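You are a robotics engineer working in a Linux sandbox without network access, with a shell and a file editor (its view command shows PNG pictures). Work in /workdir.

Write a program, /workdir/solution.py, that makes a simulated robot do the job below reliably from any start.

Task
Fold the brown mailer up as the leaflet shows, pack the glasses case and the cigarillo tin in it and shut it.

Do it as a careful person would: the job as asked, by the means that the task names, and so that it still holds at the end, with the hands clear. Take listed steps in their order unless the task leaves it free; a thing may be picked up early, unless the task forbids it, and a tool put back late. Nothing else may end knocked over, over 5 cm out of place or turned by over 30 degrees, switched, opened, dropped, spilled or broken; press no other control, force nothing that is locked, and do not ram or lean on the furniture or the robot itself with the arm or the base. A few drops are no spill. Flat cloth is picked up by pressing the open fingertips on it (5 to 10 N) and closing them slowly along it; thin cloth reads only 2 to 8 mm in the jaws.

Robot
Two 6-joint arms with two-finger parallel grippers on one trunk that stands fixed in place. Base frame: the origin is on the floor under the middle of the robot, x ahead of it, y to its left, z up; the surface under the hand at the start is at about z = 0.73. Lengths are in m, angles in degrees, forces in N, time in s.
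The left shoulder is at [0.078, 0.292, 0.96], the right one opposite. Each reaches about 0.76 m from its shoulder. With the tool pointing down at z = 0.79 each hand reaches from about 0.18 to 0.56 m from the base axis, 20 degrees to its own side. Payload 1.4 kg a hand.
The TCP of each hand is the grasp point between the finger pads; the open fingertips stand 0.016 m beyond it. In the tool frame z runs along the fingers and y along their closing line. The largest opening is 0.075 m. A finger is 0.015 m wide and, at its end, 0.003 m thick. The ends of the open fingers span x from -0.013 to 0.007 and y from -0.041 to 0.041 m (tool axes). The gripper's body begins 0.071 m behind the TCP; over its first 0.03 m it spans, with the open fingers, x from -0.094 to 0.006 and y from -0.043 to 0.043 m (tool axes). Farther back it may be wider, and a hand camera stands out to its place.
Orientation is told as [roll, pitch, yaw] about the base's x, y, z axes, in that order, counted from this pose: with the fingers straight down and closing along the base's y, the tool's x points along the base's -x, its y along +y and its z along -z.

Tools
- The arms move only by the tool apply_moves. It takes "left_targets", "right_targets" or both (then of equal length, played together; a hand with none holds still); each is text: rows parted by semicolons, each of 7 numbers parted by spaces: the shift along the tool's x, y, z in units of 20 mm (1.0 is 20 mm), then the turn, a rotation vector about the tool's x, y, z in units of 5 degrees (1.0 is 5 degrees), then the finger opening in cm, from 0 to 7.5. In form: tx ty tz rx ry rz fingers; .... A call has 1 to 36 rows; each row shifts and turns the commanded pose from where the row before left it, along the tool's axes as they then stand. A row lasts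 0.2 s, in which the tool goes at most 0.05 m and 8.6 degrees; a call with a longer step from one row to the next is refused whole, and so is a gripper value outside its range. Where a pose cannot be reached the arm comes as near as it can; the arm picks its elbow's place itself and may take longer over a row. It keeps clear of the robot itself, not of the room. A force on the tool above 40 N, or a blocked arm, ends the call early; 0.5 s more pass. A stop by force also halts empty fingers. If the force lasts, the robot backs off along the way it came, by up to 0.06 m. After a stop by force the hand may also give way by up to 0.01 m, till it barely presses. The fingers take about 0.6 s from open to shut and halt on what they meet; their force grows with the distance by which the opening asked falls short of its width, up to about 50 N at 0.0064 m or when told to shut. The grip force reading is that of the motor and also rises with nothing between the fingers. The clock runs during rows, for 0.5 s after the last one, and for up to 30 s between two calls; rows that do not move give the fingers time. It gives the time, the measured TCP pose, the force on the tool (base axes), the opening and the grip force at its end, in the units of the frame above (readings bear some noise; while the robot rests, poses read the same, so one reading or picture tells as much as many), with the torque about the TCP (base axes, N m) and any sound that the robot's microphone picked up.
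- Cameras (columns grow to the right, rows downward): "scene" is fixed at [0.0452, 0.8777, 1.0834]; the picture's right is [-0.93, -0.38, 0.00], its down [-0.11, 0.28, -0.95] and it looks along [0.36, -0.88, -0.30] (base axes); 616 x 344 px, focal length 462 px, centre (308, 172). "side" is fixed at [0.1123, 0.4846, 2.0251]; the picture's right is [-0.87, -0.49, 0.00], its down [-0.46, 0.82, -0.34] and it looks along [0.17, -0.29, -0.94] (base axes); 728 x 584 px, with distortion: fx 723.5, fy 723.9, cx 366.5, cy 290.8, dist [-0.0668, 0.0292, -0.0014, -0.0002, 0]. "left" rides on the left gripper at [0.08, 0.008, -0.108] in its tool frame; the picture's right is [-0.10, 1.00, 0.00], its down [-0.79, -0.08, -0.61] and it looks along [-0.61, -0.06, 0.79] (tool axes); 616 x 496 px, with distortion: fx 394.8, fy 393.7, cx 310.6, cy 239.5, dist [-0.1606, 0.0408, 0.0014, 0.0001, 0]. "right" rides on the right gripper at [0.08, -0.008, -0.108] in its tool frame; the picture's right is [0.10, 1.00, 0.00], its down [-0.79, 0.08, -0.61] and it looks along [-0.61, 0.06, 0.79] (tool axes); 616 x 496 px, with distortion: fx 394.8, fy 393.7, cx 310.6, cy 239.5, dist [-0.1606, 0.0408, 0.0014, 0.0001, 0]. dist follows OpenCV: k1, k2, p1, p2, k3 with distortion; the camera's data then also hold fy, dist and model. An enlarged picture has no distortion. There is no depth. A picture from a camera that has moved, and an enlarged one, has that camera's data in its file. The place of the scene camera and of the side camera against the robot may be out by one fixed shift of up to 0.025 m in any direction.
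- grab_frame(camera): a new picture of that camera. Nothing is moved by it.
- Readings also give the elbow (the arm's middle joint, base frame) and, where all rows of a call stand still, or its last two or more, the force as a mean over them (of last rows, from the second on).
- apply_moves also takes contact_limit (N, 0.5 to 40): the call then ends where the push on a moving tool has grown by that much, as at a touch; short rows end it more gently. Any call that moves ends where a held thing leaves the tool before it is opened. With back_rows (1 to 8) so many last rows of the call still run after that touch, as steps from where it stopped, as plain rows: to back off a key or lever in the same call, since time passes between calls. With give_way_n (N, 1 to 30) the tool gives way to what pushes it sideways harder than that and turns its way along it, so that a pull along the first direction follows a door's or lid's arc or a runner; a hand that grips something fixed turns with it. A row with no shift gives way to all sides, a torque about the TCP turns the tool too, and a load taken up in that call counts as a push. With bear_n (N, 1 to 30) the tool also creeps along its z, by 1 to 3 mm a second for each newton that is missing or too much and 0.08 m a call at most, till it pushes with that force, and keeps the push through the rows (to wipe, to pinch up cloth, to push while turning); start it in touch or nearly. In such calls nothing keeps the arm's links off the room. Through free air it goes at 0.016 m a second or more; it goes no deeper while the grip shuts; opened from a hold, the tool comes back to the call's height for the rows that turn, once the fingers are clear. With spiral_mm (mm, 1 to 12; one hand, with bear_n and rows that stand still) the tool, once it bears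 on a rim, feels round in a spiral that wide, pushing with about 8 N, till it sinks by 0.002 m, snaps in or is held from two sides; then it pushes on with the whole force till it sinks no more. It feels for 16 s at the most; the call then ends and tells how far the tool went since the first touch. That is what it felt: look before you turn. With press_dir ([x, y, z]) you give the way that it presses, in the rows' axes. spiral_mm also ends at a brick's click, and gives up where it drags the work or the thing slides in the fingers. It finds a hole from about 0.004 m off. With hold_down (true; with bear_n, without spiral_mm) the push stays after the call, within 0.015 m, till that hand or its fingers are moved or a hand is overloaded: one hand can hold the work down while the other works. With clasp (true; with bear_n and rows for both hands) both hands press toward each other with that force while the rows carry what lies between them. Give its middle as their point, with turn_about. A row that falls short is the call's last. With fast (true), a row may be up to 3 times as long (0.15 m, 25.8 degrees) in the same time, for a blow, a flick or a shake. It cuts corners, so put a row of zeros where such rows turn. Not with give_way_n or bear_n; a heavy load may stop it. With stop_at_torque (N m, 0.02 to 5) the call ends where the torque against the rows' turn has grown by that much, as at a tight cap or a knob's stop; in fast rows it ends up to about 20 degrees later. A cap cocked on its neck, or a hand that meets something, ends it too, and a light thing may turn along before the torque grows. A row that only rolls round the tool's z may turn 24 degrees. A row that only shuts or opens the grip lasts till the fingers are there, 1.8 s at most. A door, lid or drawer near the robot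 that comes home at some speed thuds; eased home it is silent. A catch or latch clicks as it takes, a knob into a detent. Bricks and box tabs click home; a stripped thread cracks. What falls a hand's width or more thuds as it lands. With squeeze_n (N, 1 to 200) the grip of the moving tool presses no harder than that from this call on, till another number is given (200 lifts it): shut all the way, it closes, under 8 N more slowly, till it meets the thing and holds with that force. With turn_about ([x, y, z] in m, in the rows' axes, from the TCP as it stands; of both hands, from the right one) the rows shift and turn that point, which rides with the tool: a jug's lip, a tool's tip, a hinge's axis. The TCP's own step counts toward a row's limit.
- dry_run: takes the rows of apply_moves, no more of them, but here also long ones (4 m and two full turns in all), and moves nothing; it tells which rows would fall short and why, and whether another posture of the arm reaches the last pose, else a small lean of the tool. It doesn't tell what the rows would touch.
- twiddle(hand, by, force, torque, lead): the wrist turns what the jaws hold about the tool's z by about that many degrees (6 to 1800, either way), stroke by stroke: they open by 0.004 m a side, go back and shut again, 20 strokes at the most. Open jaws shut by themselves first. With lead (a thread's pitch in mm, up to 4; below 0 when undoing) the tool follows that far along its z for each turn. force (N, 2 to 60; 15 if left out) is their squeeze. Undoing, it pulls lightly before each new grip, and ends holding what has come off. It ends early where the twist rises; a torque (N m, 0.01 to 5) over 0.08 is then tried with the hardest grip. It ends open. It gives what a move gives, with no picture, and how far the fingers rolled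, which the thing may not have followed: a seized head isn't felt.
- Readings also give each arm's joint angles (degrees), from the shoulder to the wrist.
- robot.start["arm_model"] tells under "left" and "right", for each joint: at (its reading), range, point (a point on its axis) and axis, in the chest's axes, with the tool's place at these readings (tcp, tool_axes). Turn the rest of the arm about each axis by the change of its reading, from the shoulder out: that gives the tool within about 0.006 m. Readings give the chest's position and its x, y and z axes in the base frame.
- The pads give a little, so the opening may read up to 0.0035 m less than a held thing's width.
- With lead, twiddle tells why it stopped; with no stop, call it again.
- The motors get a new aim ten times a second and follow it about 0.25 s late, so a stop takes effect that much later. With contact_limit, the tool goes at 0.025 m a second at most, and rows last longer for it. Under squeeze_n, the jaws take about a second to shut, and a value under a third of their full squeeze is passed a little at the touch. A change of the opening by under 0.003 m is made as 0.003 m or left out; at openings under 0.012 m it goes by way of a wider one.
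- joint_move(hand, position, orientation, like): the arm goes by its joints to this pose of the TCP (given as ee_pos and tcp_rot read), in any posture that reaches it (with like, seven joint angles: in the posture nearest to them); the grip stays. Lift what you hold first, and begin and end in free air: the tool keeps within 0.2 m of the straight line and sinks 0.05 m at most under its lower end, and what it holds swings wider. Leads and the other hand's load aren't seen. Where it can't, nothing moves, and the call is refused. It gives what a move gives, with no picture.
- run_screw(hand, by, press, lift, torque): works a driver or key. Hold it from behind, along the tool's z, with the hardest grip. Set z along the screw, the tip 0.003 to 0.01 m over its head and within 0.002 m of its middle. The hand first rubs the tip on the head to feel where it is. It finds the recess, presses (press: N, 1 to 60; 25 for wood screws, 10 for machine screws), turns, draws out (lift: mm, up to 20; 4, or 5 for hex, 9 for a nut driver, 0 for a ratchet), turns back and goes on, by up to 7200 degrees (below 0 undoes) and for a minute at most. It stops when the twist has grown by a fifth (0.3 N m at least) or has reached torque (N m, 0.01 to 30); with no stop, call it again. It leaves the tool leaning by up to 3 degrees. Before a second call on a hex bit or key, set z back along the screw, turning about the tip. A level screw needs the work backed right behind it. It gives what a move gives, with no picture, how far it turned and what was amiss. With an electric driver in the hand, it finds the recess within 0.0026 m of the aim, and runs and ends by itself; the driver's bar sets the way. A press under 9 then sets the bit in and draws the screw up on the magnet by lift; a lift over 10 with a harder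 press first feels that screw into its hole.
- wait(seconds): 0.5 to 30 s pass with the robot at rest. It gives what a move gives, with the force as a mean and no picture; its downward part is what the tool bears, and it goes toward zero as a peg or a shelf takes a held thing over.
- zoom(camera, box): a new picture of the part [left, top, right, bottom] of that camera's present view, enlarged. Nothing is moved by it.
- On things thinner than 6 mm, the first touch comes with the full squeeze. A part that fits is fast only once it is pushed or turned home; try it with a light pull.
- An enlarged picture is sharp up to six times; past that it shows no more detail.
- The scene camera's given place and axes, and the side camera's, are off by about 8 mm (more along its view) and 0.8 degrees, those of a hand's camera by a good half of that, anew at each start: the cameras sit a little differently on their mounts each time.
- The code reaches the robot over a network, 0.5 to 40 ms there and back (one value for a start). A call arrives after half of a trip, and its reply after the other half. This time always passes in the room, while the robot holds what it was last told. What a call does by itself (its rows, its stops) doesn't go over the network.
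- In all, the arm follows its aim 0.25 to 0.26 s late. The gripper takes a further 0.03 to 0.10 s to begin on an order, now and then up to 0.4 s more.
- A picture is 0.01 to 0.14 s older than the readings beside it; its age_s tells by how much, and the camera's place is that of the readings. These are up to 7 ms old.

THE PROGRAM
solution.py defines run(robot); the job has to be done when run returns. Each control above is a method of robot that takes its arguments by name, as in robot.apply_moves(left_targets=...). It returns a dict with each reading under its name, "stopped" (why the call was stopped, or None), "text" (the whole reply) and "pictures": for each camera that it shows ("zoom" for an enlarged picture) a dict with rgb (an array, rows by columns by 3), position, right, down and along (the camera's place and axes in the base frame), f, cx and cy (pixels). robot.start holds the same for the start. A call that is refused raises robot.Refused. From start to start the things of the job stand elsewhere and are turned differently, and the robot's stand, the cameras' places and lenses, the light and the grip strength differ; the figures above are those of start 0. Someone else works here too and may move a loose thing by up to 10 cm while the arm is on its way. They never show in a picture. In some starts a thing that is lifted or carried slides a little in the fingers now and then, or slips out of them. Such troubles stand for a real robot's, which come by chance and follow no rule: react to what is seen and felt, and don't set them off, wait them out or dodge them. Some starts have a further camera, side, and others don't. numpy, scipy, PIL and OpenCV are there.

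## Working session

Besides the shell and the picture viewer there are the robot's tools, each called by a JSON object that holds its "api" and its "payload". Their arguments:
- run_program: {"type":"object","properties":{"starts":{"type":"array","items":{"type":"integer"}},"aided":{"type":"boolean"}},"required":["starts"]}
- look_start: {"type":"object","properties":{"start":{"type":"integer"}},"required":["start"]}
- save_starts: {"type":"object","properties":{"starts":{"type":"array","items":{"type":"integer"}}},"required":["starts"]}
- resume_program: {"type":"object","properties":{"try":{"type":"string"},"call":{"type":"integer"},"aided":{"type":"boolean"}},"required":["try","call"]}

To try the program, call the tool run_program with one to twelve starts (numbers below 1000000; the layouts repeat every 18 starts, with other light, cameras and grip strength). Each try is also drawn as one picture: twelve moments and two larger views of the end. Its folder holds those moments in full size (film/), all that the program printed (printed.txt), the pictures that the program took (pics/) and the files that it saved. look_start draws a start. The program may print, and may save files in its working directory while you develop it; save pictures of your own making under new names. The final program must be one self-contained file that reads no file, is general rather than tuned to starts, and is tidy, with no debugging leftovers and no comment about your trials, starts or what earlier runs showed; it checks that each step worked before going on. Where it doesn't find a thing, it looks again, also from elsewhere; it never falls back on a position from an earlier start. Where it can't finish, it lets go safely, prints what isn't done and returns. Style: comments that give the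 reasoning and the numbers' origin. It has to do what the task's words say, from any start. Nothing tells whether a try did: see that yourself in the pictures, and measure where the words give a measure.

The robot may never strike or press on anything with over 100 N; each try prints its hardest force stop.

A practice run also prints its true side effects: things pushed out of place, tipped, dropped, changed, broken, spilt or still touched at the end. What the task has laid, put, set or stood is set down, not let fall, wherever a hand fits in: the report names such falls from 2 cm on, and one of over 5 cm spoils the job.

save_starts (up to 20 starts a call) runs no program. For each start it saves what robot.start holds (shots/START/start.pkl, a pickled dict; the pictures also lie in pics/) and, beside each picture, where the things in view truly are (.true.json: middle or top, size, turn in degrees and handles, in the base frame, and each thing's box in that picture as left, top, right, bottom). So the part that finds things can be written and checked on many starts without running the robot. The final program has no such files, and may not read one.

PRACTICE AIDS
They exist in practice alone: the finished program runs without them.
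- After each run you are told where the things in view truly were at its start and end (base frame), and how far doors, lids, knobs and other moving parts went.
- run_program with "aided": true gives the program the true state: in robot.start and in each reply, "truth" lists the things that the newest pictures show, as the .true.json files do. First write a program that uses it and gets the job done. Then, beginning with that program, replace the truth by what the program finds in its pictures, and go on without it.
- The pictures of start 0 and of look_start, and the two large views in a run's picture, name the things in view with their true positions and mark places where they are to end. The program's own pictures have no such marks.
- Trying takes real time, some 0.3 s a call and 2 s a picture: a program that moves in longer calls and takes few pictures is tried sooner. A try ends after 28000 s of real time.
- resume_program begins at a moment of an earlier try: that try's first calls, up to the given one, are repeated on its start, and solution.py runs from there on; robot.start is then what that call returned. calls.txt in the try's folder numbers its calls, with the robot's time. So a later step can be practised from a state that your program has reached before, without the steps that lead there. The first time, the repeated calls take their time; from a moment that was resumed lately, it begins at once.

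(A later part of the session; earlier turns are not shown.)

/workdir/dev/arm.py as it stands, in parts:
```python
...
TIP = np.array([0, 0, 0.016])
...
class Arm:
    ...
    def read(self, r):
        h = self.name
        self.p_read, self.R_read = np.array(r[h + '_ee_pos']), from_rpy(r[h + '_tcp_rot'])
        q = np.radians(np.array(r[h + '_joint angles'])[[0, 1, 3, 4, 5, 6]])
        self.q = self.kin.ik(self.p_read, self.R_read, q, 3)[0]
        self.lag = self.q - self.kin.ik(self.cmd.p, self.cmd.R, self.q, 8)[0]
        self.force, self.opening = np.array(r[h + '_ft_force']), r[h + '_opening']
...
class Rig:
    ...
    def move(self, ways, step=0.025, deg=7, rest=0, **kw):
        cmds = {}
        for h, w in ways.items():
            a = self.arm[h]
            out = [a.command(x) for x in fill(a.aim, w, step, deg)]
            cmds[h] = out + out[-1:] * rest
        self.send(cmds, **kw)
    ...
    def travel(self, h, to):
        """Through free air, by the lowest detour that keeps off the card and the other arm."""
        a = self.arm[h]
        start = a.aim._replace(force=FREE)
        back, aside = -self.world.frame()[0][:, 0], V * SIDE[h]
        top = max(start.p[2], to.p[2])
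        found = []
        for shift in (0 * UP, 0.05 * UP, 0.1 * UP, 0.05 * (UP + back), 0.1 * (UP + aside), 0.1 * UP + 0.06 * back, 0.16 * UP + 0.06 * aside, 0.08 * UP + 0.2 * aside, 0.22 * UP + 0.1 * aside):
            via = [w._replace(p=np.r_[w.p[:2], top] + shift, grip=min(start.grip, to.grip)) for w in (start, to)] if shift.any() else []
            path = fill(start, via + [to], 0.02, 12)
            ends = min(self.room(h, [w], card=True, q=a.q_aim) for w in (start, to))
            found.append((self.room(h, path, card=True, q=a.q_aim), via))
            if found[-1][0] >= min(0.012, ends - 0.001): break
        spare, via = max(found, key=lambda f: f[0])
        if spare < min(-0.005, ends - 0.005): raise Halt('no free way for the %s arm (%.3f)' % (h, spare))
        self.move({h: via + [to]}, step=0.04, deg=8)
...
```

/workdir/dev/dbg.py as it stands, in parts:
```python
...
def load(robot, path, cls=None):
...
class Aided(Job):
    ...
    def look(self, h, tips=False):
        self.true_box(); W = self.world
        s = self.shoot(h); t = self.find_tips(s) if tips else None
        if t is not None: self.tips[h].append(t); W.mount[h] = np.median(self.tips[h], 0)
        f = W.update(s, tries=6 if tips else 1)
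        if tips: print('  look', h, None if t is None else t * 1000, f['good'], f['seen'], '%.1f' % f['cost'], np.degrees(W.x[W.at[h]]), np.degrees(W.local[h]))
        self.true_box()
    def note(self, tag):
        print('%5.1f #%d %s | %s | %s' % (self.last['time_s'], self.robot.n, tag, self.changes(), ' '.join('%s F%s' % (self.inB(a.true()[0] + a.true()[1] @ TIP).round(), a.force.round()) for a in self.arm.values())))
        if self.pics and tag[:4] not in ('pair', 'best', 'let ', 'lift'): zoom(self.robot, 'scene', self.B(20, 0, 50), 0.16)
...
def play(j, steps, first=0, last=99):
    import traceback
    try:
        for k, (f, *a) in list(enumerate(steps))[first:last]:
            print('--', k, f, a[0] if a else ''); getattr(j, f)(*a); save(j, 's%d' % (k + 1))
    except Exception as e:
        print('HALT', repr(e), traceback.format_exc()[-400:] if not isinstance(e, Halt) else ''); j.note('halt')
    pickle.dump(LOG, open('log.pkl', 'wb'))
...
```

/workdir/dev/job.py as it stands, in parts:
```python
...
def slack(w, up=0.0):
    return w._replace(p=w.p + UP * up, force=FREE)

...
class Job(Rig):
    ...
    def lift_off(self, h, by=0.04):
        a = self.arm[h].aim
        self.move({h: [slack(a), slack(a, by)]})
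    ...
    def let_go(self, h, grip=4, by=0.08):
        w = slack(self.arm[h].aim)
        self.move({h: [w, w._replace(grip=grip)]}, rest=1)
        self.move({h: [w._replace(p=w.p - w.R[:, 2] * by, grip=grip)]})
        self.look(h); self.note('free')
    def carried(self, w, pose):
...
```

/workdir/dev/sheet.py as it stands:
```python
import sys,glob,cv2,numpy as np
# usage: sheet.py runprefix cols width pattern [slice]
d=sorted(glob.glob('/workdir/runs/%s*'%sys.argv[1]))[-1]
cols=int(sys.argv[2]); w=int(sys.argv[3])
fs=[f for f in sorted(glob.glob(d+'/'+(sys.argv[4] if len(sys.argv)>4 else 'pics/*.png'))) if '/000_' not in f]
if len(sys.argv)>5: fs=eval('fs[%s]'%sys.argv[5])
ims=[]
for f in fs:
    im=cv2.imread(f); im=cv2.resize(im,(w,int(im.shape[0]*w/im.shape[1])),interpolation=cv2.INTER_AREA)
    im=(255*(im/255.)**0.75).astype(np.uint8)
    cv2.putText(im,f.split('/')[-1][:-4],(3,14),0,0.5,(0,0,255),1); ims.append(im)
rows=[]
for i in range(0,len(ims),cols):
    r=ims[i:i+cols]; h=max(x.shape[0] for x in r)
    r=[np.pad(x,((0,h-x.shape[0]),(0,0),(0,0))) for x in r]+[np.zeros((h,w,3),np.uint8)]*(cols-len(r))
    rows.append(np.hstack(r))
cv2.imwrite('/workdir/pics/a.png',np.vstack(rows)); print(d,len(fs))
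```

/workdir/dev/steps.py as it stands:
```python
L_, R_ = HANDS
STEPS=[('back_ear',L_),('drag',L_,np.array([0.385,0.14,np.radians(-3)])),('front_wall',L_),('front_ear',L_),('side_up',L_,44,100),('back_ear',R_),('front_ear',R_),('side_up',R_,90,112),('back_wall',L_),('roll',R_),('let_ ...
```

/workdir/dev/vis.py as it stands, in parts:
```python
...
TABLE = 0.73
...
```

View /workdir/runs/040_start2/film.png

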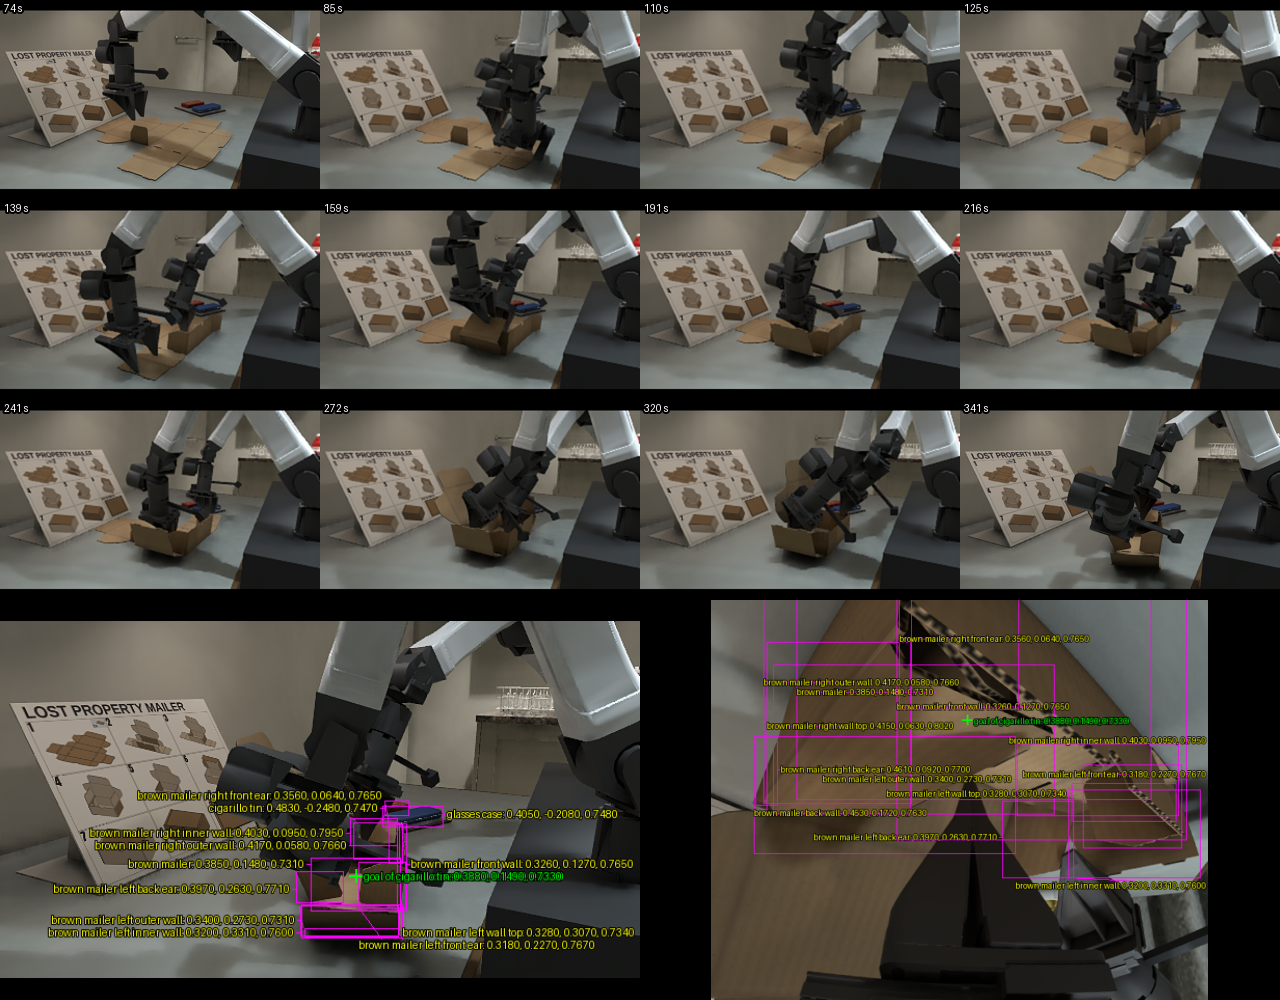

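```bash
cd /workdir/dev && python3 - <<'E'
s=open('job.py').read()
s=s.replace("""        self.move({h: [w._replace(p=w.p - w.R[:, 2] * by, grip=grip)]})
        self.look(h); self.note('free')""","""        out = w._replace(p=w.p - w.R[:, 2] * by, grip=grip)
        self.move({h: [out, slack(out, max(0, TABLE + 0.1 - (out.p + out.R @ TIP)[2]))]})
        self.look(h); self.note('free')""")
open('job.py','w').write(s)
s=open('arm.py').read()
s=s.replace("via = [w._replace(p=np.r_[w.p[:2], top] + shift, grip=min(start.grip, to.grip)) for w in (start, to)] if shift.any() else []",
"via = [w._replace(p=np.r_[w.p[:2], top] + shift, grip=min(start.grip, w.grip)) for w in (start, to)] if shift.any() else []")
open('arm.py','w').write(s)
E
cat > e22.py <<'E'
def run(robot):
    j = load(robot, '/workdir/runs/039_start2/s11.pkl')
    j.pics = True
    j.lift_off('right', 0.035); j.note('up')
    play(j, STEPS, 11, 13)
E
./mk.sh base.py vis.py body.py est.py arm.py job.py dbg.py steps.py e22.py
```

```text
(no output)
```

{"api": "resume_program", "payload": {"try": "039_start2", "call": 218, "aided": true}}

```text
start 2: the program ran to its end; ended at 368 s after 37 calls; force stops 0; side effects: parcel is still touched; picture: runs/041_start2/film.png
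truly, at the start (base frame, m): brown mailer middle [0.346, 0.14, 0.731], turned -106.0 degrees; glasses case middle [0.405, -0.208, 0.748], turned -117.0 degrees; brown mailer inside top [0.35, 0.138, 0.733], turned -106.0 degrees; cigarillo tin middle [0.483, -0.248, 0.747], turned -117.0 degrees; brown mailer left outer wall middle [0.383, 0.267, 0.731], turned to -0.0 degrees (shut 90.0, open 0.0); brown mailer front wall middle [0.257, 0.165, 0.731], turned to 0.0 degrees (shut 90.0, open 0.0); brown mailer left front ear middle [0.291, 0.281, 0.731], turned to -0.0 degrees (shut 90.0, open 0.0); brown mailer back wall middle [0.435, 0.114, 0.731], turned to -0.0 degrees (shut 90.0, open 0.0); brown mailer left wall top middle [0.393, 0.303, 0.731], turned to 0.0 degrees (shut 90.0, open 0.0); brown mailer left back ear middle [0.468, 0.231, 0.731], turned to 0.0 degrees (shut 90.0, open 0.0); brown mailer left inner wall middle [0.403, 0.338, 0.731], turned to 0.0 degrees (shut 90.0, open 0.0); brown mailer right outer wall middle [0.309, 0.012, 0.731], turned to -0.0 degrees (shut 90.0, open 0.0); brown mailer right front ear middle [0.224, 0.048, 0.731], turned to -0.0 degrees (shut 90.0, open 0.0); brown mailer right back ear middle [0.4, -0.002, 0.731], turned to 0.0 degrees (shut 90.0, open 0.0); brown mailer lid middle [0.523, 0.088, 0.731], turned to -0.0 degrees (shut 90.0, open 0.0); brown mailer left lid wing middle [0.554, 0.196, 0.731], turned to 0.0 degrees (shut 90.0, open 0.0)
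truly, at the end (base frame, m): brown mailer middle [0.397, 0.136, 0.731], turned -96.0 degrees; glasses case middle [0.405, -0.208, 0.748], turned -117.0 degrees; brown mailer inside top [0.401, 0.135, 0.733], turned -96.0 degrees; cigarillo tin middle [0.483, -0.248, 0.747], turned -117.0 degrees; brown mailer right inner wall middle [0.388, 0.045, 0.766], turned to 91.4 degrees (shut 90.0, open 0.0); brown mailer right front ear middle [0.354, 0.044, 0.765], turned to 89.5 degrees (shut 90.0, open 0.0); brown mailer right outer wall middle [0.387, 0.038, 0.766], turned to 89.6 degrees (shut 90.0, open 0.0); brown mailer left wall top middle [0.406, 0.23, 0.801], turned to 69.3 degrees (shut 90.0, open 0.0); brown mailer right back ear middle [0.422, 0.038, 0.765], turned to 89.5 degrees (shut 90.0, open 0.0); brown mailer right wall top middle [0.388, 0.041, 0.8], turned to 88.0 degrees (shut 90.0, open 0.0); brown mailer front wall middle [0.337, 0.142, 0.765], turned to 88.2 degrees (shut 90.0, open 0.0); brown mailer left front ear middle [0.373, 0.234, 0.765], turned to 89.6 degrees (shut 90.0, open 0.0); brown mailer left inner wall middle [0.406, 0.227, 0.768], turned to 109.4 degrees (shut 90.0, open 0.0); brown mailer left outer wall middle [0.407, 0.234, 0.766], turned to 89.9 degrees (shut 90.0, open 0.0); brown mailer back wall middle [0.457, 0.13, 0.766], turned to 87.5 degrees (shut 90.0, open 0.0); brown mailer left back ear middle [0.44, 0.227, 0.765], turned to 89.6 degrees (shut 90.0, open 0.0)
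truly, parts that move: brown mailer left outer wall turns from 90 (shut) to 0 (open) degrees: -0 at the start, -0 to 90.4 on the way, 89.9 at the end; brown mailer front wall turns from 90 (shut) to 0 (open) degrees: 0 at the start, 0 to 88.2 on the way, 88.2 at the end; brown mailer left front ear turns from 90 (shut) to 0 (open) degrees: -0 at the start, -0 to 104.7 on the way, 89.6 at the end; brown mailer back wall turns from 90 (shut) to 0 (open) degrees: -0 at the start, -0 to 87.5 on the way, 87.5 at the end; brown mailer left wall top turns from 90 (shut) to 0 (open) degrees: 0 at the start, 0 to 114.6 on the way, 69.3 at the end; brown mailer left back ear turns from 90 (shut) to 0 (open) degrees: 0 at the start, 0 to 104.3 on the way, 89.6 at the end; brown mailer left inner wall turns from 90 (shut) to 0 (open) degrees: 0 at the start, 0 to 109.5 on the way, 109.4 at the end; brown mailer right outer wall turns from 90 (shut) to 0 (open) degrees: -0 at the start, -0 to 89.6 on the way, 89.6 at the end
322.3 #219 up |  box 382 145 -1 t0 | [-20.  93.  88.] F[ 3.  1. -1.] [-33. -92. 105.] F[ 0. -0. -2.]
-- 11 raise_side left
322.3 #220 pair 0.016 (0, 30, 40) hold [ -8. -27.   5.] [  2. -22.  58.] |  box 382 145 -1 t0 | [-20.  93.  88.] F[ 3.  1. -1.] [-33. -92. 105.] F[ 0. -0. -2.]
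332.3 #224 under | topL=68 innerL=8 outerL=-0 box 384 143 -2 t0 | [  7. 177.   7.] F[-2.  9.  3.] [ -8. -27.   6.] F[-1. -2. 25.]
336.9 #226 over | topL=105 outerL=50 bearL=104 fearL=105 box 386 140 -4 t0 | [ 25. 109.  69.] F[-0.  6.  5.] [ -8. -28.   6.] F[ 0. -2. 23.]
338.6 #229 rest | innerL=12 topL=115 outerL=6 fearL=83 bearL=87 box 386 140 -4 t0 | [  5. 154.  37.] F[-0. -0.  2.] [-10. -24.   6.] F[-2. -4. 23.]
SAVED s12 at call 230
-- 12 roll left
338.6 #230 pair 0.015 (15, 40) hold [ -8. -47.   5.] [  2. -22.  58.] |  box 386 140 -4 t0 | [  5. 154.  37.] F[-0. -0.  2.] [-10. -24.   6.] F[-2. -4. 23.]
350.4 #235 swung | topL=72 innerL=7 outerL=90 bearL=90 fearL=90 box 389 137 -1 t0 | [12. 82. 60.] F[0. 4. 1.] [ -5. -49.   5.] F[-1.  0. 22.]
352.2 #237 down | topL=100 innerL=17 box 389 137 -1 t0 | [12. 75. 48.] F[-1.  4.  2.] [ -5. -49.   6.] F[-1. -1. 22.]
353.9 #239 down | innerL=52 box 389 137 -1 t0 | [14. 81. 33.] F[-2.  3.  5.] [ -5. -49.   6.] F[-1. -0. 23.]
356.2 #241 down | innerL=73 topL=91 box 389 137 -1 t0 | [14. 87. 30.] F[-11.   3.  22.] [ -5. -48.   6.] F[-1. -2. 23.]
358.9 #244 pinched 0.0179 | innerL=84 outerL=89 topL=83 box 395 136 -5 t0 | [25. 88. 28.] F[-9.  3. 15.] [ -3. -48.   6.] F[-2. -2. 22.]
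360.9 #246 pressed 0.0140  | innerL=102 topL=72 box 397 136 -6 t0 | [33. 90. 24.] F[-12.   2.  27.] [ -2. -48.   6.] F[-2. -2. 23.]
362.4 #248 pressed 0.0140  |  box 397 136 -6 t0 | [32. 90. 21.] F[-11.   2.  31.] [ -2. -48.   6.] F[-2. -3. 20.]
364.0 #250 pinched  | outerL=90 innerL=110 topL=69 box 397 136 -6 t0 | [32. 92. 21.] F[-11.   2.  34.] [ -2. -48.   6.] F[-1. -2. 21.]
367.8 #254 free |  box 397 136 -6 t0 | [-35.  95. 101.] F[ 1.  1. -2.] [-12. -46.   6.] F[-2. -2. 21.]
SAVED s13 at call 255
```

```bash
cd /workdir; python3 dev/sheet.py 041 3 520 'pics/*zoom*.png' '0:12'
```

```text
/workdir/runs/041_start2 12
```

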